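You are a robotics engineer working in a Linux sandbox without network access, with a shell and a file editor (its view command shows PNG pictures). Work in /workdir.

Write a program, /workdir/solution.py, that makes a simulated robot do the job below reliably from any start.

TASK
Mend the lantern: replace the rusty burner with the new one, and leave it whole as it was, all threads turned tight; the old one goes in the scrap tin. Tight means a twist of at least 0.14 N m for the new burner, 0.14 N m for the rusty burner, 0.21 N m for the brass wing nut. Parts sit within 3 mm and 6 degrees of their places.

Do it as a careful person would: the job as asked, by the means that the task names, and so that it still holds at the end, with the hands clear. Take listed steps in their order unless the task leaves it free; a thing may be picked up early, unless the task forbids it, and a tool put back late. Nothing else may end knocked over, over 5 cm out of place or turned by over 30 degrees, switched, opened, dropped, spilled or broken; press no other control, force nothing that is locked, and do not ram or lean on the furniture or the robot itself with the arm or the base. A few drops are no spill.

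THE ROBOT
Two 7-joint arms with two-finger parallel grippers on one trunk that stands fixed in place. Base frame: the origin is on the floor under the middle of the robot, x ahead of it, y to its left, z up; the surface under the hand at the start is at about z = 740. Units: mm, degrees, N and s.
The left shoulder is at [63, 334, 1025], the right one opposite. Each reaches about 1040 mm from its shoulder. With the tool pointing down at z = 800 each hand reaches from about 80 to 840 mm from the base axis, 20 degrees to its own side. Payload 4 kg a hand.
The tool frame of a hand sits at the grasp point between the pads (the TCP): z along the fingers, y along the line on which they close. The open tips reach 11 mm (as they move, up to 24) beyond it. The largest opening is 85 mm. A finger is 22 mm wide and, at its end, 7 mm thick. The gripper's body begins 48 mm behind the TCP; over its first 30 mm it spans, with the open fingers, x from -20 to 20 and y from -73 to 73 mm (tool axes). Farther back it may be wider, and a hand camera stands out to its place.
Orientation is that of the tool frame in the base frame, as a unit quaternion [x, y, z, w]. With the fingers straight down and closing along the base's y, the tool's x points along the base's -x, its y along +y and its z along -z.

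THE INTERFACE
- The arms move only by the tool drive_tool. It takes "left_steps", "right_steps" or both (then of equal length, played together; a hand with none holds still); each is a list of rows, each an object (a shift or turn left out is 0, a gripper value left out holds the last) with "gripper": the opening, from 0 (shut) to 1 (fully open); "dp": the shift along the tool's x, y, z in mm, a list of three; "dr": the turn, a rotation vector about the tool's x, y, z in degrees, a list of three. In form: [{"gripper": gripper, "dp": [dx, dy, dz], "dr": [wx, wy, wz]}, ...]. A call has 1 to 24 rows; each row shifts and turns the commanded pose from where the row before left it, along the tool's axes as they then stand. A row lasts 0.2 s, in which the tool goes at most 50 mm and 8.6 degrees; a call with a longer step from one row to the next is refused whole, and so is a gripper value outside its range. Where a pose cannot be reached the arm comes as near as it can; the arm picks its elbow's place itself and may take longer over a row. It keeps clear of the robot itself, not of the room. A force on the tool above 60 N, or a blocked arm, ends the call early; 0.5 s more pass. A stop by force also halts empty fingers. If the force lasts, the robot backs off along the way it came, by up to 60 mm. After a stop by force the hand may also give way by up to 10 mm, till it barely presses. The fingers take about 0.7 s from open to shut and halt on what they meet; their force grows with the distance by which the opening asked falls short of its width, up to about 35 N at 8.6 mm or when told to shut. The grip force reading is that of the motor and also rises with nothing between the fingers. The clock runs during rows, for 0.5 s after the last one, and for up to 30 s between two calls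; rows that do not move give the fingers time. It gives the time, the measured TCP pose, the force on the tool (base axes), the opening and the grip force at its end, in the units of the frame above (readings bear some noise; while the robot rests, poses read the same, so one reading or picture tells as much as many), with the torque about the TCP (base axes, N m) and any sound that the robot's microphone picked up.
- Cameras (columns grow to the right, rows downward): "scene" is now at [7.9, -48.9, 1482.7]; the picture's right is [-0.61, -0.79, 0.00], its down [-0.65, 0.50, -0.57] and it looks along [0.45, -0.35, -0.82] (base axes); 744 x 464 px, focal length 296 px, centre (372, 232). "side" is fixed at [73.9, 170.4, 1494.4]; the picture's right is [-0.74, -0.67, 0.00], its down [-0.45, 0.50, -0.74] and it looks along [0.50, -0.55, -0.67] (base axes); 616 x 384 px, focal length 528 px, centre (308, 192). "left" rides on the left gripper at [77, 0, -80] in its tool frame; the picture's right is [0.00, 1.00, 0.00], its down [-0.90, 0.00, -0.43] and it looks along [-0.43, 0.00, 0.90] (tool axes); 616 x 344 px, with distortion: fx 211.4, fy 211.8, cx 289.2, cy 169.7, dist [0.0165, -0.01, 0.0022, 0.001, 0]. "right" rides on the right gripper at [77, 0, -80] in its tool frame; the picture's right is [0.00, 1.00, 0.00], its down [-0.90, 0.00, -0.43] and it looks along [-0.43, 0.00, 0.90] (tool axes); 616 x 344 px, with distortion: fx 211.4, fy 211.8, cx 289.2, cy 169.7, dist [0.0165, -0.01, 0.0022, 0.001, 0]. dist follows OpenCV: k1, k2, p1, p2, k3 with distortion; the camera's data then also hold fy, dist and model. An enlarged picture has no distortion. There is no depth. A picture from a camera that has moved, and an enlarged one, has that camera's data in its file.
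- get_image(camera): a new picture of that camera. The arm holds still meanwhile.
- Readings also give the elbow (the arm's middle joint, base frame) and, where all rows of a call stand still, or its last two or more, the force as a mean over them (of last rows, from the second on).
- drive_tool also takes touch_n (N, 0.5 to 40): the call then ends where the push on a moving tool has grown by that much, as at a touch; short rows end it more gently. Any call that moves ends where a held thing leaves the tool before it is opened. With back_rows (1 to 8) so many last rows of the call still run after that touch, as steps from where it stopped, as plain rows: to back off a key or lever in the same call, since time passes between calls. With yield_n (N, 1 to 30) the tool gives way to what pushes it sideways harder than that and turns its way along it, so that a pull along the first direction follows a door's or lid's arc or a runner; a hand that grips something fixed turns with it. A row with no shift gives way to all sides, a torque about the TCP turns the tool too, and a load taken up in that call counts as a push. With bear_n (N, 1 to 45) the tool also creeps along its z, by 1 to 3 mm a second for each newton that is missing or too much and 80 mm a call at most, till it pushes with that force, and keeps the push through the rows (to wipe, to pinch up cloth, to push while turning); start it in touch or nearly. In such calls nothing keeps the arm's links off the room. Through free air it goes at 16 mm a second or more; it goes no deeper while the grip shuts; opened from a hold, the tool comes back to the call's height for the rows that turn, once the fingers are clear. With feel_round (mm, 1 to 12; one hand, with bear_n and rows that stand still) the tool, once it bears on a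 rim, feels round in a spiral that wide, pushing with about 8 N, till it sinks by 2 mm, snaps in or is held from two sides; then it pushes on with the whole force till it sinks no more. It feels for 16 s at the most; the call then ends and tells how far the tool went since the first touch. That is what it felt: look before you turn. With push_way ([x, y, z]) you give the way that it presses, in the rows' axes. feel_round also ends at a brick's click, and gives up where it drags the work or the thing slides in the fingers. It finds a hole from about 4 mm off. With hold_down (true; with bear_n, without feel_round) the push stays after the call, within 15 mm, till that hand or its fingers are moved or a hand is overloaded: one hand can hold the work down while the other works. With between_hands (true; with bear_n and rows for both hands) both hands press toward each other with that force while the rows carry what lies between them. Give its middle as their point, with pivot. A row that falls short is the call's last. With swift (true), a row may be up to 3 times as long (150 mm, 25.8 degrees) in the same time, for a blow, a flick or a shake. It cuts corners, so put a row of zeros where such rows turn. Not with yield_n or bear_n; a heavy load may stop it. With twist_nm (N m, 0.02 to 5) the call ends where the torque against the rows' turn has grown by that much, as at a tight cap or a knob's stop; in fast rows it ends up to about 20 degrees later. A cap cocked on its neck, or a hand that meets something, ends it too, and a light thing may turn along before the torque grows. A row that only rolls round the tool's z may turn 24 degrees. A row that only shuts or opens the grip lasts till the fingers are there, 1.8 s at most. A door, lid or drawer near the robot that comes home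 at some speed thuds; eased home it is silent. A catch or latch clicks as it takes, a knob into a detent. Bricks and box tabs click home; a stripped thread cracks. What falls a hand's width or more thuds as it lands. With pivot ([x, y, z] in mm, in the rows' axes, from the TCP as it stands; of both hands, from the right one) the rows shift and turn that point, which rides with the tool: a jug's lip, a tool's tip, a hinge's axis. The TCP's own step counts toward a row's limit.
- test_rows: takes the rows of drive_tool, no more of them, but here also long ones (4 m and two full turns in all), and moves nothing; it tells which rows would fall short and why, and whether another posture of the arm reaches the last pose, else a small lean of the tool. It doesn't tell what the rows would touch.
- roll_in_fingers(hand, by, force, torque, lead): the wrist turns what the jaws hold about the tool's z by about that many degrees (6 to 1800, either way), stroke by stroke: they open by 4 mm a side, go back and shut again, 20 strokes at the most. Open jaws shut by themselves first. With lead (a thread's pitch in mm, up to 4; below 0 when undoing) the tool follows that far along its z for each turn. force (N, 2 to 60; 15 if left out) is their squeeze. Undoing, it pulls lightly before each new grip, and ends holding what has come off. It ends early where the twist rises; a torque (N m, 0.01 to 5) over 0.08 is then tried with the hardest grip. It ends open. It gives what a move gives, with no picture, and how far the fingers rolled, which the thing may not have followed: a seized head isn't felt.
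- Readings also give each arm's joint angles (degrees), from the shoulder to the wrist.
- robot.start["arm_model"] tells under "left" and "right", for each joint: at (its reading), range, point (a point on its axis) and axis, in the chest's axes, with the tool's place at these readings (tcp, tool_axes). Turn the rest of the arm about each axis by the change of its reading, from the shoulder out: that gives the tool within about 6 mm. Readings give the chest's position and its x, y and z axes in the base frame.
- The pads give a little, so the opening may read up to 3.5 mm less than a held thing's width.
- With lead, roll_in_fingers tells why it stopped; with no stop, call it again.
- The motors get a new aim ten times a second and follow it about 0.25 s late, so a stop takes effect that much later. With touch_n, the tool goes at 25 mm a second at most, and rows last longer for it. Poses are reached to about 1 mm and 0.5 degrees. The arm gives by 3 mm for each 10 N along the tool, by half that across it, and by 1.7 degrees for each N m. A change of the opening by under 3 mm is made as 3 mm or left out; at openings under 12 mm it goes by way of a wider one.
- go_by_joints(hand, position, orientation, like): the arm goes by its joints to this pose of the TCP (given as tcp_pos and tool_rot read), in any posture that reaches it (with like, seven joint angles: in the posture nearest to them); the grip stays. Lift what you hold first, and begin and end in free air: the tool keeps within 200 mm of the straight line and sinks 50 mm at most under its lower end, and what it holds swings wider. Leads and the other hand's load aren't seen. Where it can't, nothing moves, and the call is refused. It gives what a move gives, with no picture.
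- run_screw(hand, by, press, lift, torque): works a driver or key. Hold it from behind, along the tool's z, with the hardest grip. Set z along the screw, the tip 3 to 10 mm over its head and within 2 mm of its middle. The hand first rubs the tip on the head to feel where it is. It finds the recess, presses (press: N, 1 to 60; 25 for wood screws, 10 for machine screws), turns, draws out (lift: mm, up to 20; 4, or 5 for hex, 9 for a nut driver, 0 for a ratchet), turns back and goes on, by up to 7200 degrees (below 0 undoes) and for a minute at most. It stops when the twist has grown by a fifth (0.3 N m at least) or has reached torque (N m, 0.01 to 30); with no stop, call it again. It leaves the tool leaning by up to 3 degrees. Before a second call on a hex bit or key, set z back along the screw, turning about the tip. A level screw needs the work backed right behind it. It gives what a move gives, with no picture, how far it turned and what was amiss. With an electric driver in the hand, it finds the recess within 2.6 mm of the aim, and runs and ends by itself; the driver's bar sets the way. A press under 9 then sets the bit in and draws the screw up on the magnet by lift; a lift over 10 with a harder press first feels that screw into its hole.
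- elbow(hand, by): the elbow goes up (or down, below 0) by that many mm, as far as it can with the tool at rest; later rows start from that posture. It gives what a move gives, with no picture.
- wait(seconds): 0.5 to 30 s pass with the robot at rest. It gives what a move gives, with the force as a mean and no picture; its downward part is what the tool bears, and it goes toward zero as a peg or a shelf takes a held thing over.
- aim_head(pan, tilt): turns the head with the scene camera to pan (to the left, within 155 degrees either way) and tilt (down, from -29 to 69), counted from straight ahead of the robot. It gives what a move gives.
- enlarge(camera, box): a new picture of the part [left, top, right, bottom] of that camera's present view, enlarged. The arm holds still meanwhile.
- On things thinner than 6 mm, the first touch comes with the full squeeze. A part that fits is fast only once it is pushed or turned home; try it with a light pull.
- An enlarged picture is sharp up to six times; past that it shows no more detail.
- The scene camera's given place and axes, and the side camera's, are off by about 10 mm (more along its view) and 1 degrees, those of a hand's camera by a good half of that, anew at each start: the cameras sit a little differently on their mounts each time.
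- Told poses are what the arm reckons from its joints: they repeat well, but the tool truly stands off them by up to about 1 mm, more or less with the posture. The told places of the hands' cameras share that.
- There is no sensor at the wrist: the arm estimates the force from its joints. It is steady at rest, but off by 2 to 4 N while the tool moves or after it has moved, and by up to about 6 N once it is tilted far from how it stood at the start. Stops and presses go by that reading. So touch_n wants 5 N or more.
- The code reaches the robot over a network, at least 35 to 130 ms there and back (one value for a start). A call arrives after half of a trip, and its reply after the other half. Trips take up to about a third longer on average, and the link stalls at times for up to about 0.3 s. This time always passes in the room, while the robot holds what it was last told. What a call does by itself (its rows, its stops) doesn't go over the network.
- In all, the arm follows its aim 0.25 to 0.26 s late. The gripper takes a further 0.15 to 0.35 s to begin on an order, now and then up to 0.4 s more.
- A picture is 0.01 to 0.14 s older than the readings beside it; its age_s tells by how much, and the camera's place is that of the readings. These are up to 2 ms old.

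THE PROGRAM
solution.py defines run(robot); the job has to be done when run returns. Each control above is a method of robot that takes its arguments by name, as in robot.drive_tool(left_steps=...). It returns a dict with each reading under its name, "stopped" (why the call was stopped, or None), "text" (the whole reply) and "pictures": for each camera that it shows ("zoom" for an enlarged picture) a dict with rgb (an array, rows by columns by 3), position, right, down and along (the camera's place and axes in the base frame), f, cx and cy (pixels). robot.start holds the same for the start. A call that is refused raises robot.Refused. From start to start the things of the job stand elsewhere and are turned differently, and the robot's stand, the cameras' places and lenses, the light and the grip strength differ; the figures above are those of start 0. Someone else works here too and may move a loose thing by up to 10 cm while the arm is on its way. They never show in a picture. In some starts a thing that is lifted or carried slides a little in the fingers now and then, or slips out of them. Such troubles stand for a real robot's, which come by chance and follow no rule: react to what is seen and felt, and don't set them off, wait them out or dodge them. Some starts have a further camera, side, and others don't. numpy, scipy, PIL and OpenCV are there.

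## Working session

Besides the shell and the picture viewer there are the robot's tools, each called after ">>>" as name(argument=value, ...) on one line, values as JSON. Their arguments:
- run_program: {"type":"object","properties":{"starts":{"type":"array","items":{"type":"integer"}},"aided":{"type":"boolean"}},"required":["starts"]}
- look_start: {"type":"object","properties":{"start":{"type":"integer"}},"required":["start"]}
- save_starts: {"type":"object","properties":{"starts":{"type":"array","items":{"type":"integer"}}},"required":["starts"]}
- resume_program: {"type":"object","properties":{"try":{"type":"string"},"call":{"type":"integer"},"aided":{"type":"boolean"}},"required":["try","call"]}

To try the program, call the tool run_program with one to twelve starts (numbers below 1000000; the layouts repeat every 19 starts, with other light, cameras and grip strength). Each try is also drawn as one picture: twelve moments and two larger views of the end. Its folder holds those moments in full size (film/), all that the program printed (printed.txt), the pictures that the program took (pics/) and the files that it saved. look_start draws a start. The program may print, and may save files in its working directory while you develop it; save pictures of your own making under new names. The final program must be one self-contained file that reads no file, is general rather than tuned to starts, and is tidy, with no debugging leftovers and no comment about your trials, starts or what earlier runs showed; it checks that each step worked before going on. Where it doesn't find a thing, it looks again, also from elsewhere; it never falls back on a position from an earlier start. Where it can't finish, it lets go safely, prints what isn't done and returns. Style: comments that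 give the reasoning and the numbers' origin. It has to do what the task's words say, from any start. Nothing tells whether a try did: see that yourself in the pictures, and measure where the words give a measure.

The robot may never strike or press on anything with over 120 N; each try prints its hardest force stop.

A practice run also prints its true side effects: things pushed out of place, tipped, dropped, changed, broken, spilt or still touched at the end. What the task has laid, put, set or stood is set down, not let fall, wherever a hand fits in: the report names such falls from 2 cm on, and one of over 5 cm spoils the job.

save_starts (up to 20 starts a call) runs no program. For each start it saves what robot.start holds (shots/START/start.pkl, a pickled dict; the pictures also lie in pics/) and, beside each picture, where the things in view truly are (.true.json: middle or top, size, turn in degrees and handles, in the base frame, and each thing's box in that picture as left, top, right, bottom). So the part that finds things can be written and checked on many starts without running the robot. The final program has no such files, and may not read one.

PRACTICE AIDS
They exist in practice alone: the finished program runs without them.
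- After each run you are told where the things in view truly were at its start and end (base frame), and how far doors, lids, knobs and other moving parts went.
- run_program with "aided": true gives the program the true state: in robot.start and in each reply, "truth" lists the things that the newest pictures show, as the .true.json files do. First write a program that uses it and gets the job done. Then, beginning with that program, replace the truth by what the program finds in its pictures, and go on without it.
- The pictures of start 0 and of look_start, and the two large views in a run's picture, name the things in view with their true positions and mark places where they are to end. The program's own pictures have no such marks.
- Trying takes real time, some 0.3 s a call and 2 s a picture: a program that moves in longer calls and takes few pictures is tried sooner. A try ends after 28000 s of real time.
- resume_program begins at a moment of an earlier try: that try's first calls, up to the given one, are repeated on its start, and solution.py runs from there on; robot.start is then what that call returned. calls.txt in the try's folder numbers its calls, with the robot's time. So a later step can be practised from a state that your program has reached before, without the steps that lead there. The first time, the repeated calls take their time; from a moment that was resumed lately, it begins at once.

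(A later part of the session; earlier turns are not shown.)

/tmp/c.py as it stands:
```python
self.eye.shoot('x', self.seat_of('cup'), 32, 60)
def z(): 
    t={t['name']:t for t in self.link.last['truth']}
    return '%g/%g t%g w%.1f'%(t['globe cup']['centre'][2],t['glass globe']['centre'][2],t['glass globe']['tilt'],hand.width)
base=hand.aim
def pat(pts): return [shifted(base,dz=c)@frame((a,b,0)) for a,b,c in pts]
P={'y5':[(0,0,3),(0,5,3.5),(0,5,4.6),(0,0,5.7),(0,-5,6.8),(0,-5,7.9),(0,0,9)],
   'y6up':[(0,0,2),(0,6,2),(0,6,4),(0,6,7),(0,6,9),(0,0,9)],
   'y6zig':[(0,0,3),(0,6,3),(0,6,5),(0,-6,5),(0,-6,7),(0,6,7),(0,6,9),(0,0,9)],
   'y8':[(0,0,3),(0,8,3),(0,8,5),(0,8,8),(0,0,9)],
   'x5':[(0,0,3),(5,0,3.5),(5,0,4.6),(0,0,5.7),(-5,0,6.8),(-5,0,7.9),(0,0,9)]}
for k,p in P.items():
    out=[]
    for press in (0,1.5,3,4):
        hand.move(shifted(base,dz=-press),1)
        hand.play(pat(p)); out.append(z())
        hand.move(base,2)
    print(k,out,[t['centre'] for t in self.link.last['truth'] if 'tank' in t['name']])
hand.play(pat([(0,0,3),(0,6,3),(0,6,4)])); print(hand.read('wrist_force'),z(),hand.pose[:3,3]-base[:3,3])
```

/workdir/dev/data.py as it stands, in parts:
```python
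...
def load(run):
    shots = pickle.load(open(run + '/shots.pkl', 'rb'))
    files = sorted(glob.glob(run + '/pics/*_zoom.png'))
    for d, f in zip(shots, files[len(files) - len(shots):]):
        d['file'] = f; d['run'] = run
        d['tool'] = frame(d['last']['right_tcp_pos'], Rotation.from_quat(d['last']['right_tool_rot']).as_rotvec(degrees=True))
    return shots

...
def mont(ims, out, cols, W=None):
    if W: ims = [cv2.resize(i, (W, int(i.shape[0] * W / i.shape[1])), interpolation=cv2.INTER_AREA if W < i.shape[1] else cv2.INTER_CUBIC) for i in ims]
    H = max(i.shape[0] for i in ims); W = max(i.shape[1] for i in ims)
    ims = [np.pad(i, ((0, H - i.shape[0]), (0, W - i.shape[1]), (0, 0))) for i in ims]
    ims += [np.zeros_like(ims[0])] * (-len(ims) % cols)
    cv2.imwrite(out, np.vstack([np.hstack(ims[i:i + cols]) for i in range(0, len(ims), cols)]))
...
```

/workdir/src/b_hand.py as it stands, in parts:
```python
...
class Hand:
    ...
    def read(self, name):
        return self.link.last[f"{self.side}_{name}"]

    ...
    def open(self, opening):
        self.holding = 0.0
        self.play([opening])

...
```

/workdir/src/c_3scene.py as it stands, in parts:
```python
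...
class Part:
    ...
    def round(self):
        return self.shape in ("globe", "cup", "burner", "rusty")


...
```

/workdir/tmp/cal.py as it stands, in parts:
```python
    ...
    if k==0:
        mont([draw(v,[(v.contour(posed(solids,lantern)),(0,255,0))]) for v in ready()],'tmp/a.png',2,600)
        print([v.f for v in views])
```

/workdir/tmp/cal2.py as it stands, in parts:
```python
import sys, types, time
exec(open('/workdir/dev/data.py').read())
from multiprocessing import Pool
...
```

```bash
cd /workdir; sed -n 420,802p src/d_job.py
```

```text
            if self.at[name] is None:
                self.forget(name)
                self.search(name)
        self.eye.map_bench(views)
        self.choose_work_place()

    def calibrate_on(self, pose):
        self.at["lantern"] = facing(pose, WORK_HEADING)
        if self.eye.calibrate(self.look_round(pose[:2, 3], 1000, posed(self.shape_of("lantern"), pose))):
            return True
        self.forget("lantern")
        return False

    def choose_work_place(self):
        """Free bench for the tank and, to its left, for the low camera of the hand that holds it."""
        tin = placed(outline("tin"), self.at["tin"])

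        def cost(place):
            points = np.array([(*(place + r * toward(HOLD_BEARING)), 0) for r in (0, 100, 160, 220)])
            free = np.minimum(gaps(points, tin)[0].min(axis=1), self.eye.room(points))
            return length(place - WORK_PLACE) + 10 * np.maximum(0, (115, 50, 50, 50) - free).sum()

        self.work = min((WORK_PLACE + (x, y) for x in range(-80, 41, 10) for y in range(-120, 121, 10)), key=cost)

    def carry_lantern(self, goal):
        """Moves the whole lantern by its cap, just over the bench."""
        def there():
            return apart(self.at["lantern"], goal) < 8 and abs(wrap(self.posts - heading_of(goal))) < 4

        if not there():
            stood = self.pick_up("lantern", goal)
            self.home = stood if self.home is None else self.home
            self.set_down(goal)
        if not there():
            raise Trouble("the lantern does not get to its place")

    # ------------------------------------------------------------ the left hand

    def press_pose(self, radius):
        """The shut left fingers on the tank's top, which is flat enough up to 50 mm from its middle.

        They lean in at 30 degrees with the camera underneath, which leaves the room between the posts to the
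        right hand.
        """
        tip = np.append(self.at["lantern"][:2, 3] + radius * toward(HOLD_BEARING), BENCH + np.interp(radius, [20, 50], [41.5, 37.5]))
        return pointing_down(tip, HOLD_BEARING, -60) @ np.linalg.inv(LEFT_TIP)

    def hold_down(self, radius):
        """Presses on the tank, so that the threads can't turn the lantern. The right hand's camera is over it."""
        hand = self.left
        if self.hold is None:
            outside = shifted(self.press_pose(radius), *(80 * toward(HOLD_BEARING)), 70)
            hand.move(shifted(outside, dz=110), opening=0)
            hand.lift_elbow()
            hand.move(outside, 25)
            hand.arrive(outside)
            self.hold = hand.pose
        else:
            self.ease_off()
        self.measure_lantern()
        press = self.press_pose(radius)
        hand.move(shifted(press, dz=9), 20)
        touched = hand.move(shifted(press, dz=-8), 2, touch_n=6)
        self.hold = hand.pose
        if not touched or abs(hand.pose[2, 3] - press[2, 3]) > 6:
            self.release_hold()
            raise Trouble("the left hand does not find the tank's top")
        how = dict(bear_n=32, hold_down=True, push_way=(-UP @ press[:3, :3]).round(3).tolist())
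        idle = np.array(hand.read("wrist_force"))
        hand.play([None] * 5, **how)
        for _ in range(2):                # the arm gives unevenly and would shove the tank sideways: ease that off
            drag = (hand.read("wrist_force") - idle)[:2]
            if length(drag) > 4:
                hand.play([shifted(hand.aim, *(0.35 * drag)), None, None], **how)

    def keep_hold(self, thread):
        """Holds the lantern down, anew if the push has faded or the tips aren't where a thread wants them."""
        radius = apart(self.left.pose @ LEFT_TIP, self.at["lantern"])
        if self.hold is None or self.left.read("wrist_force")[2] < 18 or (thread and abs(radius - thread.hold) > 2.5):
            self.hold_down((thread or BURNER).hold)
            self.measure_lantern()

    # ------------------------------------------------------------ threads

    def stroke_back(self, name, angle):
        """Lets go, swings the wrist back and grips again, nearer to where the part has drawn the hand."""
        hand, part = self.right, PARTS[name]
        lift = part.thread.lift if angle else 0
        high = shifted(hand.aim, *(hand.pose - hand.aim)[:2, 3] / 2)
        high[2, 3] = self.seat_of(name)[2, 3] + part.thread.level(self.engaged[name]) + part.grip + lift
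        swing = hand.rolls(high, angle)
        steps = [None, *swing, None, *line(swing[-1], shifted(swing[-1], dz=-lift), 12)] if lift else swing
        hand.holding = 0.0
        hand.play([part.opening, high, *steps, None, 0.0])
        if abs(hand.width - part.width) > 2.5:
            raise Trouble(f"lost the grip on the {part.label}")

    def bearing_on(self, name):
        """The hand's bearing, counted from the posts' line."""
        thread = PARTS[name].thread
        middle = (thread.low + thread.high) / 2
        return middle + wrap(heading_of(self.right.aim) - self.posts - middle)

    def turn(self, name, angle, pace, **options):
        """Turns the gripped part, following its thread's lead. Returns why it stopped."""
        hand, thread = self.right, PARTS[name].thread
        before, engaged = self.bearing_on(name), self.engaged[name]
        stopped = hand.roll(angle, thread.level(engaged - angle) - thread.level(engaged), pace, **options)
        self.engaged[name] -= self.bearing_on(name) - before
        return stopped

    def comes_free(self):
        """A light pull: a thread that still holds stops it within 3 mm."""
        hand = self.right
        start = hand.aim
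        if hand.rise(8, 2, touch_n=8):
            hand.move(start, 3)
            return False
        return True

    def unscrew(self, name):
        """Turns the gripped part off its thread. The first stroke, against the tight thread, is a slow one."""
        hand, part = self.right, PARTS[name]
        thread, pace = part.thread, 12
        while self.engaged[name] > 100 or not self.comes_free():
            if self.engaged[name] < -1400:
                raise Trouble(f"the {part.label} does not come off")
            if self.bearing_on(name) > thread.high - 20:
                self.stroke_back(name, thread.low - thread.high)
            self.turn(name, thread.high - self.bearing_on(name), pace)
            pace = 23
        self.take(name, upright(hand.pose[:2, 3], 0, hand.pose[2, 3] - part.grip))
        hand.rise(part.hover - 7, 5)

    def screw_home(self, name):
        """Turns the held part, which rests on its thread's mouth, till it is tight.

        A stroke ends where the twist has grown by 0.4 N m, about twice what is asked. Some of that is the arm's own
        friction, so a last 14 degrees follow; the twist that goes away as the fingers open is then the thread's.
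        """
        hand, part = self.right, PARTS[name]
        thread, last_pull = part.thread, -math.inf
        self.load, self.fitted[name], self.engaged[name] = None, frame(part.seat), 0.0
        hand.holding = 0.0
        while self.engaged[name] < thread.run + 900:
            if self.bearing_on(name) < thread.low + 20:
                self.stroke_back(name, thread.high - thread.low)
            pace = 23 if self.engaged[name] < thread.run - 300 else 10
            if not self.turn(name, thread.low - self.bearing_on(name), pace, twist_nm=0.4):
                continue
            again = self.engaged[name] - last_pull < 25
            if self.bearing_on(name) < thread.low + 12 and not thread.lift:
                self.stroke_back(name, 60)
            self.turn(name, -14, 5)
            last_pull, twist = self.engaged[name], hand.read("wrist_torque")[2]
            hand.open(part.opening)
            if again or abs(twist - hand.read("wrist_torque")[2]) > 0.25:
                if self.engaged[name] < 0.87 * thread.run:
                    raise Trouble(f"the {part.label} binds before it is home")
                return
            self.stroke_back(name, 0)
        self.engaged[name] = 0.0
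        raise Trouble(f"the {part.label} does not get tight")

    # ------------------------------------------------------------ parts on the lantern

    def clear_of(self, name):
        """Lifts the open fingers off a part on the lantern; between the posts they first turn well clear of those."""
        hand = self.right
        if PARTS[name].thread is BURNER and length(between(self.seat_of(name), hand.aim)[:3, 3]) < 60:
            hand.roll(-35 - self.bearing_on(name))
        hand.move(self.above(name, hand.aim), 12)

    def measure_lantern(self):
        if not self.eye.on_bench("lantern") and not self.eye.on_bench("lantern", rough=True):
            self.release_hold()
            self.search("lantern")
            raise Trouble("the lantern has been moved")

    def go_over(self, name):
        """Goes above a part's seat and measures the lantern. From along the posts, the near one would hide the middle."""
        self.right.lift_elbow()
        self.travel(self.above(name, self.grip_on(name, self.seat_of(name), self.posts - 32 * PARTS[name].round)), PARTS[name].opening)
        self.measure_lantern()
        self.keep_hold(PARTS[name].thread)

    def take_off(self, name):
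        hand, part = self.right, PARTS[name]
        self.go_over(name)
        if not self.eye.on_lantern(name):
            raise Trouble(f"the {part.label} is not on its seat")
        pose, bearing = self.pose_of(name), heading_of(hand.aim)
        if part.thread:
            pose[2, 3] = self.seat_of(name)[2, 3] + part.thread.level(self.engaged[name])
        if not part.round:
            bearing = heading_of(facing(pose, self.posts + 60 * (name in NUTS)))
        tool = self.grip_on(name, pose, bearing)
        if abs(hand.spin_to(tool)) > 8:
            hand.roll(hand.spin_to(tool))
        if not self.close_on(name, tool):
            raise Trouble(f"no grip on the {part.label}")
        if part.thread:
            self.unscrew(name)
        else:
            self.take(name, pose)
            if name == "globe":
                self.shed_cup()
            hand.move(shifted(tool, dz=part.hover + 6), 4)

    def shed_cup(self):
        """The cup tends to cling to the globe; wagging it against the burner, which it rings, strips it off."""
        base = self.right.aim
        for _ in range(4):
            self.right.play([shifted(base, dz=z) @ frame((0, y, 0)) for y, z in
                             ((0, 3), (6, 3), (6, 5), (-6, 5), (-6, 7), (6, 7), (6, 9), (0, 9))])
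            if not self.eye.cup_rises(7):
                return
        self.right.move(base, 3)
        self.fitted["globe"] = frame(PARTS["globe"].seat)
        self.let_go(PARTS["globe"].opening)
        raise Trouble("the cup clings to the globe")

    def tool_for(self, seat):
        """The tool's pose that has the load on this seat. A thread starts at the high end of the wrist's stroke."""
        part = PARTS[self.load]
        bearing = self.posts + (part.thread.high if part.thread else -32 * part.round)
        if not part.round and not part.thread:
            return facing(seat, bearing) @ np.linalg.inv(self.in_hand)
        return spun(seat, bearing - heading_of(seat @ np.linalg.inv(self.in_hand))) @ np.linalg.inv(self.in_hand)

    def held_true(self):
        """Whether the load sits in the fingers as a straight grip leaves it. Only so does it go between the posts."""
        part = PARTS[self.load]
        return 180 - tilt_of(self.in_hand) < (3 if part.thread else 7) and abs(self.in_hand[2, 3] - part.grip) < 4 \
            and abs(self.right.width - part.width) < 2.5

    def put_on(self):
        """Lowers the load onto its seat, or onto its thread's mouth. The height at the touch tells whether it went in."""
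        hand, name = self.right, self.load
        part = PARTS[name]
        mouth = part.thread.level(0) if part.thread else 0
        if not self.held_true():
            raise Trouble(f"the {part.label} is held askew")
        self.travel(shifted(self.tool_for(self.seat_of(name)), dz=part.hover + 10))
        for attempt in range(3):
            if not (self.eye.in_hand() and self.held_true()):
                raise Trouble(f"the {part.label} has shifted in the fingers")
            tool = self.tool_for(self.eye.seat(name))
            hand.move(shifted(tool, dz=part.hover), 3)
            hand.trim()
            hand.play(line(shifted(tool, dz=part.hover), shifted(tool, dz=mouth - 5), 2), touch_n=6)
            if hand.pose[2, 3] - tool[2, 3] - mouth > 2.3 and (attempt or name in NUTS):
                hand.play([None] * 3, bear_n=8, feel_round=3)
            if abs(hand.pose[2, 3] - tool[2, 3] - mouth) < 2.3:
                return
            hand.rise(2)                  # takes the push off
            if part.thread and not self.comes_free():         # it had slid in the fingers, and its thread has caught
                self.engaged[name] = 0.0
                self.stroke_back(name, 0)
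                return
            hand.move(shifted(hand.aim, dz=tool[2, 3] + part.hover + 10 - hand.aim[2, 3]), 4)
        raise Trouble(f"the {part.label} does not go on")

    def refit(self):
        name = self.load
        part = PARTS[name]
        self.put_on()
        if part.thread:
            self.screw_home(name)
        else:
            self.fitted[name] = frame(part.seat)
            self.let_go(part.opening)
        self.clear_of(name)
        self.measure_lantern()
        if not self.eye.on_lantern(name) or length(self.fitted[name][:3, 3] - part.seat) > 2.5:
            raise Trouble(f"the {part.label} does not sit in its place")

    def scrap(self):
        """Sets the load down in the middle of the tin, after a look at the tin from just over its rim."""
        for _ in range(3):
            goal = self.heading_for(shifted(self.at["tin"], dz=TIN_FLOOR), but="tin")
            self.travel(shifted(goal @ np.linalg.inv(self.in_hand), dz=50))
            if self.eye.on_bench("tin"):
                goal[:2, 3] = self.at["tin"][:2, 3]
                self.set_down(goal)
                return
            self.at["tin"] = next(self.eye.candidates([self.eye.look()], "tin"), self.at["tin"])
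        self.park()
        self.search("tin")
        raise Trouble("the scrap tin was not in its place")

    # ------------------------------------------------------------ the whole job

    def put_down(self):
        if self.load == "lantern":
            self.set_down(upright(self.pose_of("lantern")[:2, 3], heading_of(self.pose_of("lantern"))))
        else:
            self.park()

    def recover(self, name):
        """After a mishap: frees the hand and finds out where the part is."""
        hand, part = self.right, PARTS[name]
        if hand.holding:
            self.put_down()
        elif self.load == "lantern":      # it was only just over the bench
            self.at[name] = upright(self.pose_of(name)[:2, 3], heading_of(self.pose_of(name)))
        elif self.load and apart(hand.pose, self.seat_of(name)) < 70:       # it may have fallen onto its seat
            self.fitted[name], self.engaged[name] = frame(part.seat), 0.0
        self.let_go(max(part.opening, hand.width))
        self.clear_of(name)
        if name in self.fitted:
            self.go_over(name)
            if not self.eye.on_lantern(name):
                self.search(name)
        elif name == "lantern" or name not in self.at:
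            self.search(name)

    def persist(self, name, step):
        """Does a step with a part. After a mishap it starts over from where the part then is."""
        for attempt in range(TRIES):
            try:
                if attempt:
                    self.recover(name)
                return step()
            except Trouble:
                if attempt == TRIES - 1:
                    raise

    def move_part(self, name, deliver):
        if name in self.fitted:
            self.take_off(name)
        else:
            if deliver == self.refit:
                self.go_over(name)
            self.pick_up(name)
        deliver()

    def draw_near(self):
        self.carry_lantern(upright(self.work, WORK_HEADING))

    def put_back(self):
        self.release_hold()
        if self.home is not None:
            self.carry_lantern(self.home)

    def steps(self):
        """The new burner is parked first: that clears the place of work and brings it within easy reach."""
        def each(names, wording, deliver):
            return [(wording.format(PARTS[name].label), name, functools.partial(self.move_part, name, deliver))
                    for name in names]

        return [*each(["new"], "put the {} ready", self.park),
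                ("draw the lantern near", "lantern", self.draw_near),
                *each([*NUTS, "hood", "globe", "cup"], "take the {} off", self.park),
                *each(["rusty"], "put the {} in the scrap tin", self.scrap),
                *each(["new", "cup", "globe", "hood", *NUTS], "fit the {}", self.refit),
                ("put the lantern back", "lantern", self.put_back)]

    def stand_clear(self):
        """Sets down whatever is held and lifts both hands away, as far as that can be done."""
        hand = self.right
        with contextlib.suppress(Stuck):
            if hand.holding:
                self.put_down()
        with contextlib.suppress(Stuck):
            self.lay_down()
        with contextlib.suppress(Stuck):
            hand.rise_to(BENCH + 270)
            self.release_hold()


def run(robot):
    job = Job(robot)
    to_do = job.steps()
    try:
        job.survey()
        while to_do:
            job.persist(*to_do[0][1:])
            to_do.pop(0)
        print("The lantern is whole again with the new burner in it, and the rusty one is in the scrap tin.")
    except Stuck as cause:
        print(f"Stopped: {cause}. Not done: {'; '.join(step[0] for step in to_do)}.")
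    job.stand_clear()
```

```bash
cd /workdir; cat dev/mk.py; ls dev; cat dev/ed.py dev/sum.py dev/data.py; ls runs | tail -30
```

```text
"""mk.py real|final [try call codefile]"""
import sys,pickle,base64,zlib,glob
mode=sys.argv[1]
R=lambda f:open('/workdir/'+f).read()
s=''.join(open(f).read() for f in sorted(glob.glob('/workdir/src/*.py')))
if len(sys.argv)>2:
    shots=[d for d in pickle.load(open('/workdir/'+sys.argv[2]+'/shots.pkl','rb')) if d['call']<=int(sys.argv[3])]
    d=shots[-1]; st={k:d.get(k) for k in ('at','fitted','load','in_hand','hold','mount','more')}
    st['more']['eye.clear']=st['more']['eye.clear'].round().astype('int16')
    s+='''

import pickle, base64, zlib
def run(robot):
    st = pickle.loads(zlib.decompress(base64.b64decode(%r)))
    lens = dict(st['more'].pop('eye.lens'), rgb=np.zeros(st['more'].pop('size'), np.uint8))
    robot.start.setdefault('pictures', {})['right'] = lens
    self = Job(robot)
    self.at, self.fitted, self.load, self.in_hand, self.hold = st['at'], st['fitted'], st['load'], st['in_hand'], st['hold']
    self.eye.mount = st['mount']
    for k, v in st['more'].items(): setattr(self.eye if k.startswith('eye.') else self, k.split('.')[-1], v)
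    self.right.holding = self.right.width * (self.load is not None)
    _count[0] = %d
    hand = self.right
''' % (base64.b64encode(zlib.compress(pickle.dumps(st))).decode(),int(sys.argv[3]))+''.join('    '+l+'\n' for l in open(sys.argv[4]).read().split('\n'))
import os
if mode!='final': s+='\n\nINJECT, SEED, WEIGHT = %s, %s, %s\n'%(os.environ.get('INJ',0),os.environ.get('SEED',0),os.environ.get('W','{}'))+R('dev/log.py')
open('/workdir/solution.py','w').write(s)
compile(s,'solution.py','exec')
base.py
data.py
ed.py
eye_aid.py
grid.py
lg.sh
log.py
mk.py
mont.py
ratings.py
sum.py
tools.py
def sub(f, a, b, n=1):
    s=open(f).read()
    assert s.count(a)>=1, (f,a)
    assert n==0 or s.count(a)==n, (f,a,s.count(a))
    open(f,'w').write(s.replace(a,b))
def cut(f,a,b,new):
    s=open(f).read()
    i=s.index(a); j=s.index(b,i) if b else len(s)
    open(f,'w').write(s[:i]+new+s[j:])
G,H,P,F,S,E,J=['/workdir/src/'+x for x in ('a_geometry.py','b_hand.py','c_1shapes.py','c_2fit.py','c_3scene.py','c_4eye.py','d_job.py')]
"""sum.py run from to word: short log of recovery steps"""
import sys,re
run,a,b=sys.argv[1],int(sys.argv[2]),int(sys.argv[3])
c=0; fits=[]
for l in open('/workdir/runs/%s/log.txt'%run):
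    m=re.match(r'(\d+) ',l)
    if m: c=int(m.group(1))
    if not a<=c<=b: continue
    if '# fit' in l and 'candidates' not in l:
        q=re.search(r'fit (\S+) .*? r([\d.]+) at \[(.*?)\].*?(err.*)?$',l.rstrip())
        fits.append((q.group(1).split('/')[-1],q.group(2),q.group(3),q.group(4) or ''))
        continue
    if fits:
        k=max(range(len(fits)),key=lambda i:fits[i][1])
        print('   fit',fits[0][0],' '.join(f[1] for f in fits),'@',' '.join(fits[k][2].split()[:2]),fits[k][3]); fits=[]
    if 'TROUBLE' in l: print(l.rstrip()[:120])
    q=re.match(r'(\d+) t\d+ (\S+) \S+ \[(.*?)\] (b\S+) F\[(.*?)\] \S+ (w\S+) .*?(\|[^|]*)',l)
    if q and re.search(sys.argv[4] if len(sys.argv)>4 else 'shut|open|press_wings$|lay_down$',q.group(2)):
        print(q.group(1),'/'.join(q.group(2).split('/')[-3:]),' '.join('%.0f'%float(x) for x in q.group(3).split()),q.group(4),q.group(6),q.group(7))
import sys, glob, pickle, os
import numpy as np, cv2
os.chdir('/workdir')
for f in ['src/a_geometry.py', 'src/b_hand.py'] + sorted(glob.glob('src/c_*.py')) + ['src/d_job.py']:
    exec(compile(open(f).read(), f, 'exec'), globals())
TN = {"nut": "wing nut", "hood": "lantern hood", "globe": "glass globe", "cup": "globe cup", "rusty": "rusty burner",
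      "burner": "new burner", "lantern": "lantern tank", "tin": "scrap tin"}

def load(run):
    shots = pickle.load(open(run + '/shots.pkl', 'rb'))
    files = sorted(glob.glob(run + '/pics/*_zoom.png'))
    for d, f in zip(shots, files[len(files) - len(shots):]):
        d['file'] = f; d['run'] = run
        d['tool'] = frame(d['last']['right_tcp_pos'], Rotation.from_quat(d['last']['right_tool_rot']).as_rotvec(degrees=True))
    return shots

def picture(d):
    return dict(d['cam'], rgb=cv2.imread(d['file'])[..., ::-1].copy())

def trues(d, shape):
    return [upright(t['centre'], t['yaw'], t['foot_top_z'][0]) for t in d['truth'] or [] if TN[shape] in t['name'] and 'centre' in t]

def true(d, shape, near=None):
    c = trues(d, shape)
    if not c: return None
    if near is not None:
        c.sort(key=lambda p: apart(p, near))
        return spun(c[0], 180 * round((heading_of(near) - heading_of(c[0])) / 180))
    return c[0]

def mont(ims, out, cols, W=None):
    if W: ims = [cv2.resize(i, (W, int(i.shape[0] * W / i.shape[1])), interpolation=cv2.INTER_AREA if W < i.shape[1] else cv2.INTER_CUBIC) for i in ims]
    H = max(i.shape[0] for i in ims); W = max(i.shape[1] for i in ims)
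    ims = [np.pad(i, ((0, H - i.shape[0]), (0, W - i.shape[1]), (0, 0))) for i in ims]
    ims += [np.zeros_like(ims[0])] * (-len(ims) % cols)
    cv2.imwrite(out, np.vstack([np.hstack(ims[i:i + cols]) for i in range(0, len(ims), cols)]))
RUNS = sorted(glob.glob('runs/031_*') + glob.glob('runs/034_*'))
MOUNT = frame((77, 0, -80), (-19.97, -19.99, 88.3))
def told(d):
    c = d['cam']; C = np.eye(4)
    C[:3, :3] = Rotation.from_matrix(np.column_stack([c['right'], c['down'], c['along']])).as_matrix()
    tool = C @ np.linalg.inv(MOUNT); tool[:3, 3] = d['last']['right_tcp_pos']
    return tool
def view(d, mount=MOUNT):
    tool = told(d)
    v = View(picture(d), tool, d['last']['right_width'])
    v.pose, v.screens = tool @ mount, posed(fingers(d['last']['right_width']), tool); v.raw = picture(d)['rgb']
    return v
def draw(v, sets, scale=1, reach=None):
    im = cv2.resize(v.raw[..., ::-1].copy(), None, fx=scale, fy=scale, interpolation=cv2.INTER_CUBIC)
    for (pts, ac), col in sets:
        if not len(pts): continue
        for p in (v.project(pts) + 0.5) * scale - 0.5:
            cv2.circle(im, (int(p[0] * 16), int(p[1] * 16)), 10, col, -1, cv2.LINE_AA, 4)
    return im
def whole(pose, names=('near nut', 'far nut', 'hood', 'globe', 'cup', 'rusty')):
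    return posed(SHAPES['lantern'] + [s for n in names for s in posed(SHAPES[PARTS[n].shape], frame(PARTS[n].seat))], pose)
046_start8
047_start8
048_start22
048_start32
048_start33
048_start34
048_start35
048_start36
048_start37
048_start38
048_start39
048_start40
048_start41
048_start42
049_start32
049_start40
049_start43
049_start44
049_start45
049_start46
049_start47
049_start48
050_start49
050_start50
050_start51
050_start52
050_start53
050_start54
050_start55
050_start56
```

```bash
cd /workdir; cat dev/log.py; cat tmp/c.py; echo ------; cat tmp/c2.py; cat dev/lg.sh
```

```text
import pickle, traceback, sys
LOG = open('log.txt', 'w')
SHOTS = []
_count = [0]
_call = Link.call
JOB = [None]
_truth = [[]]
_TN = {"nut": "wing nut", "hood": "lantern hood", "globe": "glass globe", "cup": "globe cup", "rusty": "rusty burner",
       "burner": "new burner", "lantern": "lantern tank", "tin": "scrap tin"}
_SKIP = ("persist", "_trouble", 'play', 'move', 'rise', 'roll', 'move_part', 'run', '_run', '<module>', '<lambda>', '<genexpr>', '_logged', '_fit', 'look', 'fit')


def _f(v, n=1):
    return ' '.join('%.*f' % (n, x) for x in v)


def _where(depth=3):
    f = sys._getframe(1)
    where = []
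    while f is not None:
        if f.f_code.co_name not in _SKIP and 'self' in f.f_locals:
            where.append(f.f_code.co_name)
        f = f.f_back
    return '/'.join(reversed(where[:depth]))


def _state(job):
    more = {k: copy.deepcopy(getattr(job, k)) for k in ('home', 'held_at', 'engaged', 'work') if hasattr(job, k)}
    more.update({'eye.' + k: getattr(job.eye, k) for k in ('told', 'wood', 'bare', 'clear')})
    more['eye.lens'] = {k: v for k, v in job.eye.lens.items() if k != 'rgb'}
    more['size'] = job.eye.lens['rgb'].shape
    return dict(at={a: b.copy() for a, b in job.at.items() if b is not None}, fitted={a: b.copy() for a, b in job.fitted.items()},
                load=job.load, in_hand=job.in_hand, hold=job.hold, mount=job.eye.mount, more=more)


_rng, _drops = [None], []


def _drop(self, name, k):
    """Practice only: lets the load fall at a random row."""
    job = JOB[0]
    rows = k.get('right_steps')
    if not (INJECT and job and rows and job.load and job.right.holding) or any('gripper' in r for r in rows) or 'bear_n' in k:
        return None
    if _rng[0] is None:
        _rng[0] = np.random.default_rng(int(self.robot.start['pictures']['right']['rgb'].sum()) + SEED)
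    p, odds = job.right.aim, []
    for r in rows:
        p = p @ frame(r.get('dp', (0, 0, 0)), r.get('dr', (0, 0, 0)))
        near = 'lantern' in job.at and WEIGHT.get('from', 6) < apart(p, job.at['lantern']) < 130
        odds.append(INJECT * WEIGHT.get(PARTS[job.load].shape, 1) * (WEIGHT.get('near', 1) if near else 1) * (_drops.count(job.load) < 2))
    hits = np.flatnonzero(_rng[0].random(len(rows)) < odds)
    if not len(hits) or 'tend' in _where(9):
        return None
    i = int(hits[0])
    _drops.append(job.load)
    rows = copy.deepcopy(rows[:i + 1])
    rows[max(0, i - 2)]['gripper'] = min(1, (job.right.width + 9) / 85)
    _call(self, name, **dict(k, right_steps=rows))
    reply = _call(self, name, right_steps=[{'gripper': 0.0}])
    _count[0] += 1
    reply['stopped'] = 'the held thing left the tool'
    print('DROP', _count[0] + 1, job.load, _where(4), _f(reply['right_tcp_pos'], 0))
    return reply


def _logged(self, name, **k):
    reply = _drop(self, name, k) or _call(self, name, **k)
    _count[0] += 1
    where = _where()
    o, job = self.last, JOB[0]
    truth = [t for t in reply.get('truth', []) if 'centre' in t]
    if name in ('enlarge', 'get_image'):
        _truth[0] = reply.get('truth', [])
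        pic = list(reply['pictures'].values())[0]
        SHOTS.append(dict(call=_count[0], where=where, args=k, cam={a: b for a, b in pic.items() if a != 'rgb'}, truth=reply.get('truth'),
                          last={a: b for a, b in o.items() if a.startswith(('left', 'right', 't')) and a not in ('text', 'truth')}, fits=[], **_state(job)))
        LOG.write('%d %s PIC\n' % (_count[0], where))
        return reply
    h = 'left' if 'left_steps' in k or k.get('hand') == 'left' else 'right'
    T = frame(o[h + '_tcp_pos'], Rotation.from_quat(o[h + '_tool_rot']).as_rotvec(degrees=True))
    near = sorted(truth, key=lambda t: length(np.subtract(t['centre'], T[:3, 3] - (0, 0, 25))))[:1] + [t for t in truth if 'tank' in t['name']]
    extra = [l[:100] for l in reply['text'].split('\n') if l and not l.startswith(('left', 'right', 'chest', 'head', 't:'))]
    LOG.write('%d t%.0f %s %s%s [%s] b%.0f F[%s] Tz%.2f w%.1f J%.0f,%.0f,%.0f,%.0f e%s L%.0f %s %s\n' % (
        _count[0], o['t'], where, h[0].upper(), len(k.get(h + '_steps', [])) or name, _f(T[:3, 3]), heading_of(T), _f(o[h + '_wrist_force'], 0), o[h + '_wrist_torque'][2],
        o[h + '_width'], o[h + '_joint angles'][2], *o[h + '_joint angles'][4:], '%.0f,%.0f' % tuple(o[h + '_elbow'][1:]), o['left_wrist_force'][2],
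        ' '.join('|%s %s y%g t%g' % (t['name'].split()[-1], _f(t['centre'], 0), t['yaw'], t['tilt']) for t in near), extra or ''))
    return reply


Link.call = _logged
_init = Job.__init__


def _init_logged(self, robot):
    _init(self, robot)
    JOB[0] = self


Job.__init__ = _init_logged
_align = align


def align(view, solids, guesses, spread):
    pose, rating = _align(view, solids, guesses, spread)
    f = sys._getframe(1)
    name = next((g.f_locals['name'] for g in (f, f.f_back) if isinstance(g.f_locals.get('name'), str)), None)
    c = [t for t in _truth[0] if name and _TN[PARTS[name].shape] in t['name']]
    c.sort(key=lambda t: length(np.subtract(t.get('centre', t.get('top'))[:2], pose[:2, 3])))
    e = ''
    if c:
        t = c[0]
        e = 'err %s h%.1f (t%g z%g)' % (_f(pose[:2, 3] - t.get('centre', t.get('top'))[:2]), wrap(heading_of(pose) - t['yaw'], 180), t.get('tilt', 0), t.get('foot_top_z', [0])[0])
    d = between(guesses[len(guesses) // 2], pose)
    LOG.write('   # fit %s %s r%.2f at [%s] d[%s | %s] %s\n' % (_where(2), name, rating, _f(pose[:3, 3]), _f(d[:3, 3]), _f(turn_of(d)), e))
    if SHOTS: SHOTS[-1]['fits'].append((name, pose, rating, _where(1), guesses, spread))
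    return pose, rating


def _trouble(self, *a):
    Exception.__init__(self, *a)
    LOG.write('   # TROUBLE %s: %s\n' % (_where(), a))
    print('!', _count[0], a[0])


Stuck.__init__ = _trouble
_run = run


def run(robot):
    try:
        _run(robot)
    except Exception as e:
        LOG.write(traceback.format_exc())
        print('EXC', repr(e)[:200], 'at call', _count[0])
    finally:
        if JOB[0]: LOG.write('mount %s %s\n' % (_f(between(JOB[0].eye.told, JOB[0].eye.mount)[:3, 3]), _f(turn_of(between(JOB[0].eye.told, JOB[0].eye.mount)), 2)))
        LOG.close()
        pickle.dump(SHOTS, open('shots.pkl', 'wb'))
import os
rng = np.random.default_rng(int.from_bytes(os.urandom(4), 'little'))
def where(tn, near):
    self.eye.look()
    c = [t for t in _truth[0] if tn in t['name'] and 'centre' in t]
    c.sort(key=lambda t: length(np.subtract(t['centre'][:2], near)))
    return c[0] if c else dict(centre=None, yaw=None, tilt=None)
spot = np.array([440., -300.])
for name, tn, n in (('far nut', 'wing nut', 9), ('hood', 'hood', 2)):
    for i in range(n):
        self.pick_up(name)
        hand.rise_to(BENCH + 80)
        self.load = None
        hand.holding = 0
        h = rng.uniform(50, 150)
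        start = pointing_down((*(spot + (0, 30)), BENCH + PARTS[name].grip + h), -15 if name != 'hood' else -105, rng.uniform(25, 29) * rng.choice([-1, 1]) + 25 * (name == 'hood'))
        self.travel(start)
        hand.play(line(start, shifted(start, 0, -60), 20), 70)
        hand.rise_to(BENCH + 200)
        t = where(tn, spot)
        c0 = _count[0]
        self.search(name)
        u = where(tn, self.at[name][:2, 3])
        print(name, t['centre'], t['yaw'], t['tilt'], '->', u['centre'], u['tilt'], 'calls', c0, _count[0])
------
def where(tn, near):
    self.eye.look()
    c = [t for t in _truth[0] if tn in t['name'] and 'centre' in t]
    c.sort(key=lambda t: length(np.subtract(t['centre'][:2], near)))
    return c[0] if c else dict(centre=None, yaw=None, tilt=None)
self.search('far nut')
print(where('wing nut', self.at['far nut'][:2, 3]))
for name, tn in (('hood', 'hood'),):
    for lean in (55, -40):
        self.pick_up(name)
        hand.rise_to(BENCH + 120)
        self.load = None
        hand.holding = 0
        self.travel(pointing_down((590, -610, BENCH + 100), -30, lean))
        hand.open(70)
        hand.rise_to(BENCH + 200)
        t = where(tn, (590, -610))
        c0 = _count[0]
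        self.search(name)
        u = where(tn, self.at[name][:2, 3])
        print(name, t['centre'], t['yaw'], t['tilt'], '->', u['centre'], u['tilt'], 'calls', c0, _count[0])
#!/bin/bash
# lg.sh run from to [width]
awk -v a=$2 -v b=$3 '{ if ($1 ~ /^[0-9]+$/) c=$1; if (c>=a && c<=b) print }' /workdir/runs/$1/log.txt | grep -v " PIC$" | sed 's/|tank [^|\[]*|tank/|tank/; s/stopped in row \([0-9]*\) (right hand): /stop\1 /; s/the force on the tool changed by as much as was asked.*/touch/' | cut -c1-${4:-190}
```

```bash
cd /workdir; for s in 49 50 51 52 53 54 55 56; do echo "== $s"; cut -c1-130 runs/050_start$s/printed.txt | head -24; done; ls runs/050_start50
```

```text
== 49
! 375 the near wing nut has shifted in the fingers
DROP 403 near nut refit/put_on/_drop 484 -108 914
! 403 the part slipped out of the fingers
The lantern is whole again with the new burner in it, and the rusty one is in the scrap tin.
== 50
DROP 166 hood park/set_down/travel/_drop 525 -189 959
! 166 the part slipped out of the fingers
! 218 the lantern is out of reach
! 255 the lantern is not to be found
Stopped: the lantern is not to be found. Not done: take the hood off; take the globe off; take the globe cup off; put the rusty bu
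== 51
DROP 38 new park/set_down/_drop 360 -310 774
! 38 the part slipped out of the fingers
DROP 214 cup park/set_down/travel/_drop 502 -129 867
! 214 the part slipped out of the fingers
The lantern is whole again with the new burner in it, and the rusty one is in the scrap tin.
== 52
DROP 162 hood park/set_down/travel/_drop 512 -244 892
! 162 the part slipped out of the fingers
! 183 the hood has rolled on
! 215 the part has slid a long way in the fingers
DROP 306 rusty scrap/travel/_drop 549 -201 847
! 306 the part slipped out of the fingers
DROP 406 globe refit/put_on/travel/_drop 508 -206 898
! 406 the part slipped out of the fingers
! 416 the right hand does not get to its place
! 482 the right hand does not get to its place
! 501 the part slipped out of the fingers
! 546 the part slipped out of the fingers
! 556 the right hand does not get to its place
! 576 the globe has rolled on
! 583 the globe has rolled on
! 590 the globe has rolled on
! 597 the globe has rolled on
! 604 the globe has rolled on
! 611 the globe has rolled on
! 611 the globe can't be stood up
Stopped: the globe can't be stood up. Not done: fit the globe; fit the hood; fit the near wing nut; fit the far wing nut; put the 
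== 53
DROP 179 globe park/set_down/travel/_drop 496 -248 846
! 179 the part slipped out of the fingers
! 244 the globe has rolled on
! 252 the globe has rolled on
! 259 the globe has rolled on
! 266 the globe has rolled on
! 294 the globe has rolled on
! 301 the globe has rolled on
! 327 the globe has rolled on
! 327 the globe can't be stood up
Stopped: the globe can't be stood up. Not done: take the globe off; take the globe cup off; put the rusty burner in the scrap tin;
== 54
DROP 160 hood park/set_down/travel/_drop 527 -189 960
! 160 the part slipped out of the fingers
! 192 the lantern is out of reach
! 221 the lantern is out of reach
! 239 the lantern is not to be found
Stopped: the lantern is not to be found. Not done: take the hood off; take the globe off; take the globe cup off; put the rusty bu
== 55
DROP 145 far nut park/set_down/travel/_drop 581 -179 947
! 145 the part slipped out of the fingers
! 195 the right hand does not get to its place
! 230 the right hand does not get to its place
! 268 the right hand does not get to its place
! 307 the right hand does not get to its place
! 342 the right hand does not get to its place
! 380 the right hand does not get to its place
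! 420 the right hand does not get to its place
! 459 the right hand does not get to its place
! 459 the far wing nut can't be stood up
Stopped: the far wing nut can't be stood up. Not done: take the far wing nut off; take the hood off; take the globe off; take the 
== 56
DROP 101 near nut park/set_down/travel/_drop 417 -117 838
! 101 the part slipped out of the fingers
DROP 207 far nut take_off/unscrew/_drop 601 -158 935
! 207 the part slipped out of the fingers
! 320 the part slipped out of the fingers
! 662 the part slipped out of the fingers
DROP 1076 hood refit/put_on/travel/_drop 515 -254 849
! 1076 the part slipped out of the fingers
The lantern is whole again with the new burner in it, and the rusty one is in the scrap tin.
calls.txt
film
film.png
log.txt
pics
printed.txt
shots.pkl
solution.py
```

```bash
cd /workdir; ls runs/050_start50/film; python dev/sum.py 050_start50 160 200 'travel|go_over|open|clear_of' | head -50; python dev/sum.py 050_start54 155 175 'travel|go_over|open|clear_of' | head -30
```

```text
00_0s.png
01_32s.png
02_58s.png
03_84s.png
04_110s.png
05_140s.png
06_176s.png
07_227s.png
08_289s.png
09_360s.png
10_448s.png
11_552s.png
   fit on_lantern 0.52 @ 540.7 -142.7 err -0.3 -0.7 h-1.1 (t0 z876)
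166 park/set_down/travel 525 -189 959 b-15 w0.0 |globe 542 -140 842 y-16 t0 
   # TROUBLE park/set_down/travel: ('the part slipped out of the fingers',)
167 recover/let_go/open 524 -189 959 b-15 w55.7 |globe 542 -140 842 y-16 t0 
168 recover/clear_of 525 -189 1014 b-15 w55.7 |globe 542 -140 842 y-16 t0 
169 recover/go_over/lift_elbow 525 -189 1014 b-15 w55.7 |globe 542 -140 842 y-16 t0 
170 recover/go_over/travel 540 -143 980 b-15 w55.7 |globe 542 -140 842 y-16 t0 
   fit on_bench 0.35 @ 540.6 -142.4 err -0.4 -0.4 h-1.1 (t0 z740)
   fit on_bench 0.36 @ 540.0 -142.1 err -1.0 -0.1 h-1.0 (t0 z740)
178 go_over/measure_lantern/release_hold 509 18 902 b100 w0.0 |globe 542 -140 842 y-16 t0 
179 go_over/measure_lantern/release_hold 430 260 1080 b100 w0.0 |bracket 510 342 802 y-90 t0 
181 search/sightings/travel 540 -143 980 b-15 w85.2 |globe 542 -140 842 y-16 t0 
183 search/sightings/travel 544 -144 997 b-15 w85.2 |globe 542 -140 842 y-16 t0 
   fit at_rest 0.35 @ 540.4 -142.2 err -0.6 -0.2 h3.1 (t0 z740)
185 search/sightings/travel 529 -337 1018 b-15 w85.2 |hood 475 -369 777 y110 t0 
   fit at_rest 0.22 @ 540.0 -337.7 err -1.0 -195.7 h-76.1 (t0 z740)
187 sightings/look_round/travel 472 -147 1100 b-114 w85.2 |globe 542 -140 842 y-16 t0 
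190 sightings/look_round/travel 489 -194 1100 b-24 w85.2 |globe 542 -140 842 y-16 t0 
193 sightings/look_round/travel 471 -146 1100 b66 w85.2 |globe 542 -140 842 y-16 t0 
196 sightings/look_round/travel 489 -194 1100 b156 w85.2 |globe 542 -140 842 y-16 t0 
199 search/sightings/travel 541 -141 998 b-15 w85.2 |globe 542 -140 842 y-16 t0 
160 park/set_down/travel 527 -189 960 b-14 w0.0 |hood 523 -181 905 y142 t34 
   # TROUBLE park/set_down/travel: ('the part slipped out of the fingers',)
161 recover/let_go/open 527 -190 960 b-14 w55.6 |hood 523 -181 904 y141 t34 
162 recover/clear_of 528 -189 1015 b-14 w55.6 |hood 523 -181 904 y141 t34 
163 recover/go_over/lift_elbow 528 -189 1015 b-14 w55.6 |hood 523 -181 904 y141 t34 
164 recover/go_over/travel 543 -143 980 b-14 w55.6 |hood 523 -181 904 y141 t34 
   fit on_bench 0.32 @ 542.0 -143.4 err -0.0 0.6 h0.3 (t0 z740)
   fit on_bench 0.31 @ 543.2 -142.2 err 1.2 1.8 h-0.4 (t0 z740)
172 go_over/measure_lantern/release_hold 512 19 903 b100 w0.0 |globe 542 -141 842 y168 t0 
173 go_over/measure_lantern/release_hold 430 260 1080 b100 w0.0 |bracket 510 342 802 y-90 t0 
175 search/sightings/travel 542 -143 980 b-14 w85.2 |hood 523 -182 904 y141 t34 
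```

```bash
cd /workdir; cat > tmp/v.py <<'E'
import sys
exec(open('/workdir/dev/data.py').read())
ims=[]
for a in sys.argv[1:]:
    run,call=a.split(':')
    shots=load('runs/'+run)
    d=min([d for d in shots if d['call']>=int(call)],key=lambda d:d['call'])
    im=cv2.imread(d['file'])
    cv2.putText(im,'%s %d %s'%(run,d['call'],d['where'][-30:]),(4,14),0,0.5,(0,255,255),1)
    ims.append(im)
    print(run,d['call'],[(t['name'].split()[-1],[round(x) for x in t['centre']],t['tilt']) for t in d['truth'] or [] if 'centre' in t and t['tilt']>3])
mont(ims,'tmp/a.png',3,520)
E
python tmp/v.py 050_start50:167 050_start50:180 050_start54:161 050_start54:175 050_start55:146 050_start55:160 050_start56:320 050_start53:240 050_start52:570
```

```text
050_start50 171 []
050_start50 182 []
050_start54 165 [('hood', [523, -181, 904], 34)]
050_start54 176 [('hood', [523, -182, 904], 34)]
050_start55 150 []
050_start55 166 []
050_start56 325 [('burner', [553, -179, 798], 11)]
050_start53 240 [('globe', [573, -330, 767], 90)]
050_start52 571 [('globe', [495, -328, 768], 90)]
```

View /workdir/tmp/a.png

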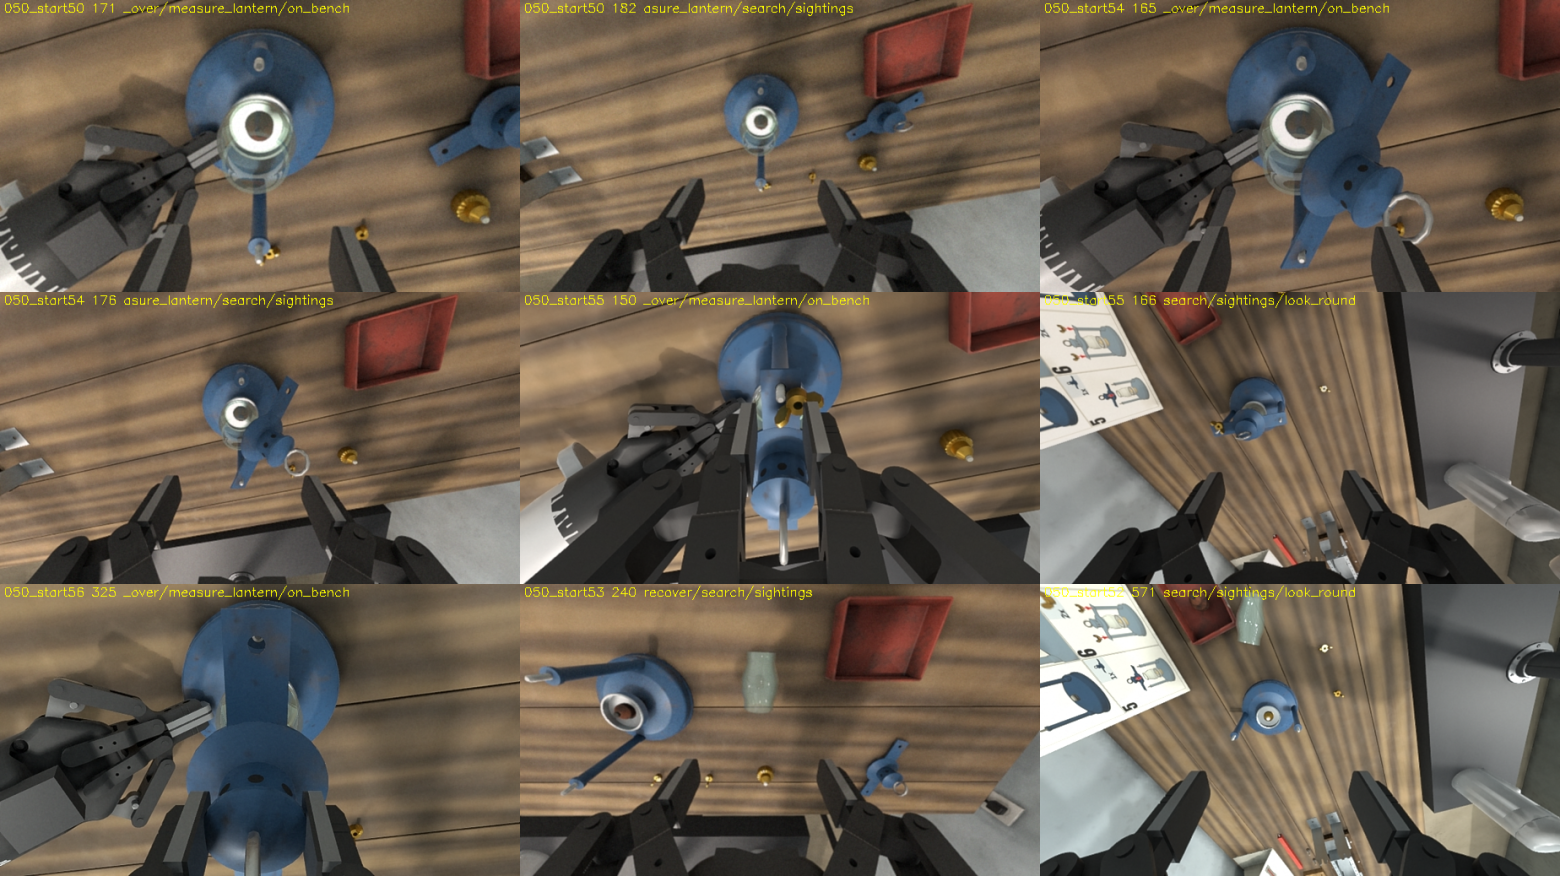

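```bash
cd /workdir; cat > tmp/slips.py <<'E'
import glob,re,os
n=0
for run in sorted(glob.glob('runs/*')):
    f=run+'/log.txt'
    if not os.path.exists(f): continue
    L=open(f).read().split('\n')
    pr=open(run+'/printed.txt').read() if os.path.exists(run+'/printed.txt') else ''
    drops={int(x) for x in re.findall(r'DROP (\d+)',pr)}
    if len(L)>300: n+=1
    prev=None
    for i,l in enumerate(L):
        if re.match(r'\d+ t\d',l):
            if 'left the tool' in l and int(l.split()[0]) not in drops:
                print(run[5:],re.sub(r' F\[.*? L\S+','',l)[:150])
print(n)
E
python tmp/slips.py
```

```text
034_start1 205 t482 set_down/travel R15 [568.2 -341.4 822.7] b-15 F[-0 1 -0] Tz0.04 w0.0 J15,-2 e1341 |burner 562 -289 759 y33 t0 |tank 542 -143 820 y165 t0 ['st
037_start1 433 t867 refit/put_on/travel R22 [447.6 -248.1 832.1] b28 |nut 417 -239 750 y-168 t0 |tank 538 -143 820 y162 t0 ['stopped in row 7 (right hand): the h
038_start2 471 t1014 refit/screw_home/stroke_back R16 [602.5 -168.3 930.0] b132 |nut 606 -163 897 y22 t0 |tank 548 -148 820 y-14 t0 ['stopped in row 16 (right ha
038_start9 354 t710 refit/put_on/travel R24 [420.2 -117.3 869.4] b32 |nut 452 -102 750 y26 t179 |tank 540 -146 820 y161 t0 ['stopped in row 12 (right hand): the 
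041_start16 35 t66 park/set_down/travel R10 [415.7 -235.0 784.0] b-15 |burner 419 -236 759 y-96 t0 |tank 644 -142 820 y-117 t0 ['stopped in row 6 (right hand): th
041_start16 468 t1023 put_back/carry_lantern/pick_up R4 [543.0 -144.1 947.8] b-45 |hood 541 -143 913 y135 t0 |tank 541 -143 820 y135 t0 ['stopped in row 4 (right 
041_start30 35 t70 park/set_down/travel R24 [379.9 -296.6 784.5] b-18 |burner 376 -295 759 y-11 t0 |tank 478 -89 820 y-84 t0 ['stopped in row 24 (right hand): the
042_start8 204 t456 shut R1 [549.3 -429.5 771.3] b-53 |nut 535 -425 747 y-29 t98 |tank 542 -143 820 y-15 t0 ['stopped in row 1 (right hand): the held thing left 
042_start8 205 t456 rise_to R2 [550.4 -429.5 814.8] b-53 |nut 535 -425 747 y-29 t98 |tank 542 -143 820 y-15 t0 ['stopped in row 2 (right hand): the held thing le
048_start37 34 t65 park/set_down/travel R18 [379.4 -339.9 784.6] b-15 |burner 381 -339 759 y102 t1 |tank 651 -242 820 y-102 t0 ['stopped in row 18 (right hand): t
048_start37 379 t744 refit/put_on/travel R24 [414.4 -117.5 846.8] b25 |nut 405 -115 750 y-22 t0 |tank 543 -145 820 y-16 t0 ['stopped in row 10 (right hand): the h
049_start45 111 t245 park/set_down/travel R2 [375.0 -110.2 822.9] b-38 |nut 374 -110 750 y122 t0 |tank 541 -142 820 y165 t0 ['stopped in row 1 (right hand): the h
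050_start52 501 t1019 search/tend/fetch R21 [481.9 -300.1 828.0] b-15 |globe 489 -313 768 y-19 t98 |tank 542 -142 820 y-15 t0 ['stopped in row 6 (right hand): the
050_start52 546 t1101 search/tend/fetch R21 [504.7 -311.7 832.7] b-30 |globe 497 -325 769 y-40 t84 |tank 542 -142 820 y-15 t0 ['stopped in row 7 (right hand): the
050_start53 229 t512 tend/fetch/shut R1 [553.1 -311.5 761.4] b-15 |globe 584 -321 767 y72 t90 |tank 541 -143 820 y-16 t0 ['stopped in row 1 (right hand): the held
050_start56 320 t660 scrap/travel R5 [556.5 -191.5 864.8] b29 |burner 553 -179 798 y-161 t11 |tank 544 -145 820 y-15 t0 ['stopped in row 5 (right hand): the held 
050_start56 662 t1308 tend/fetch/lay_down R24 [600.6 -299.3 804.0] b0 |tin 648 -350 757 y1 t0 |tank 561 -134 820 y-4 t0 ['stopped in row 5 (right hand): the held 
55
```

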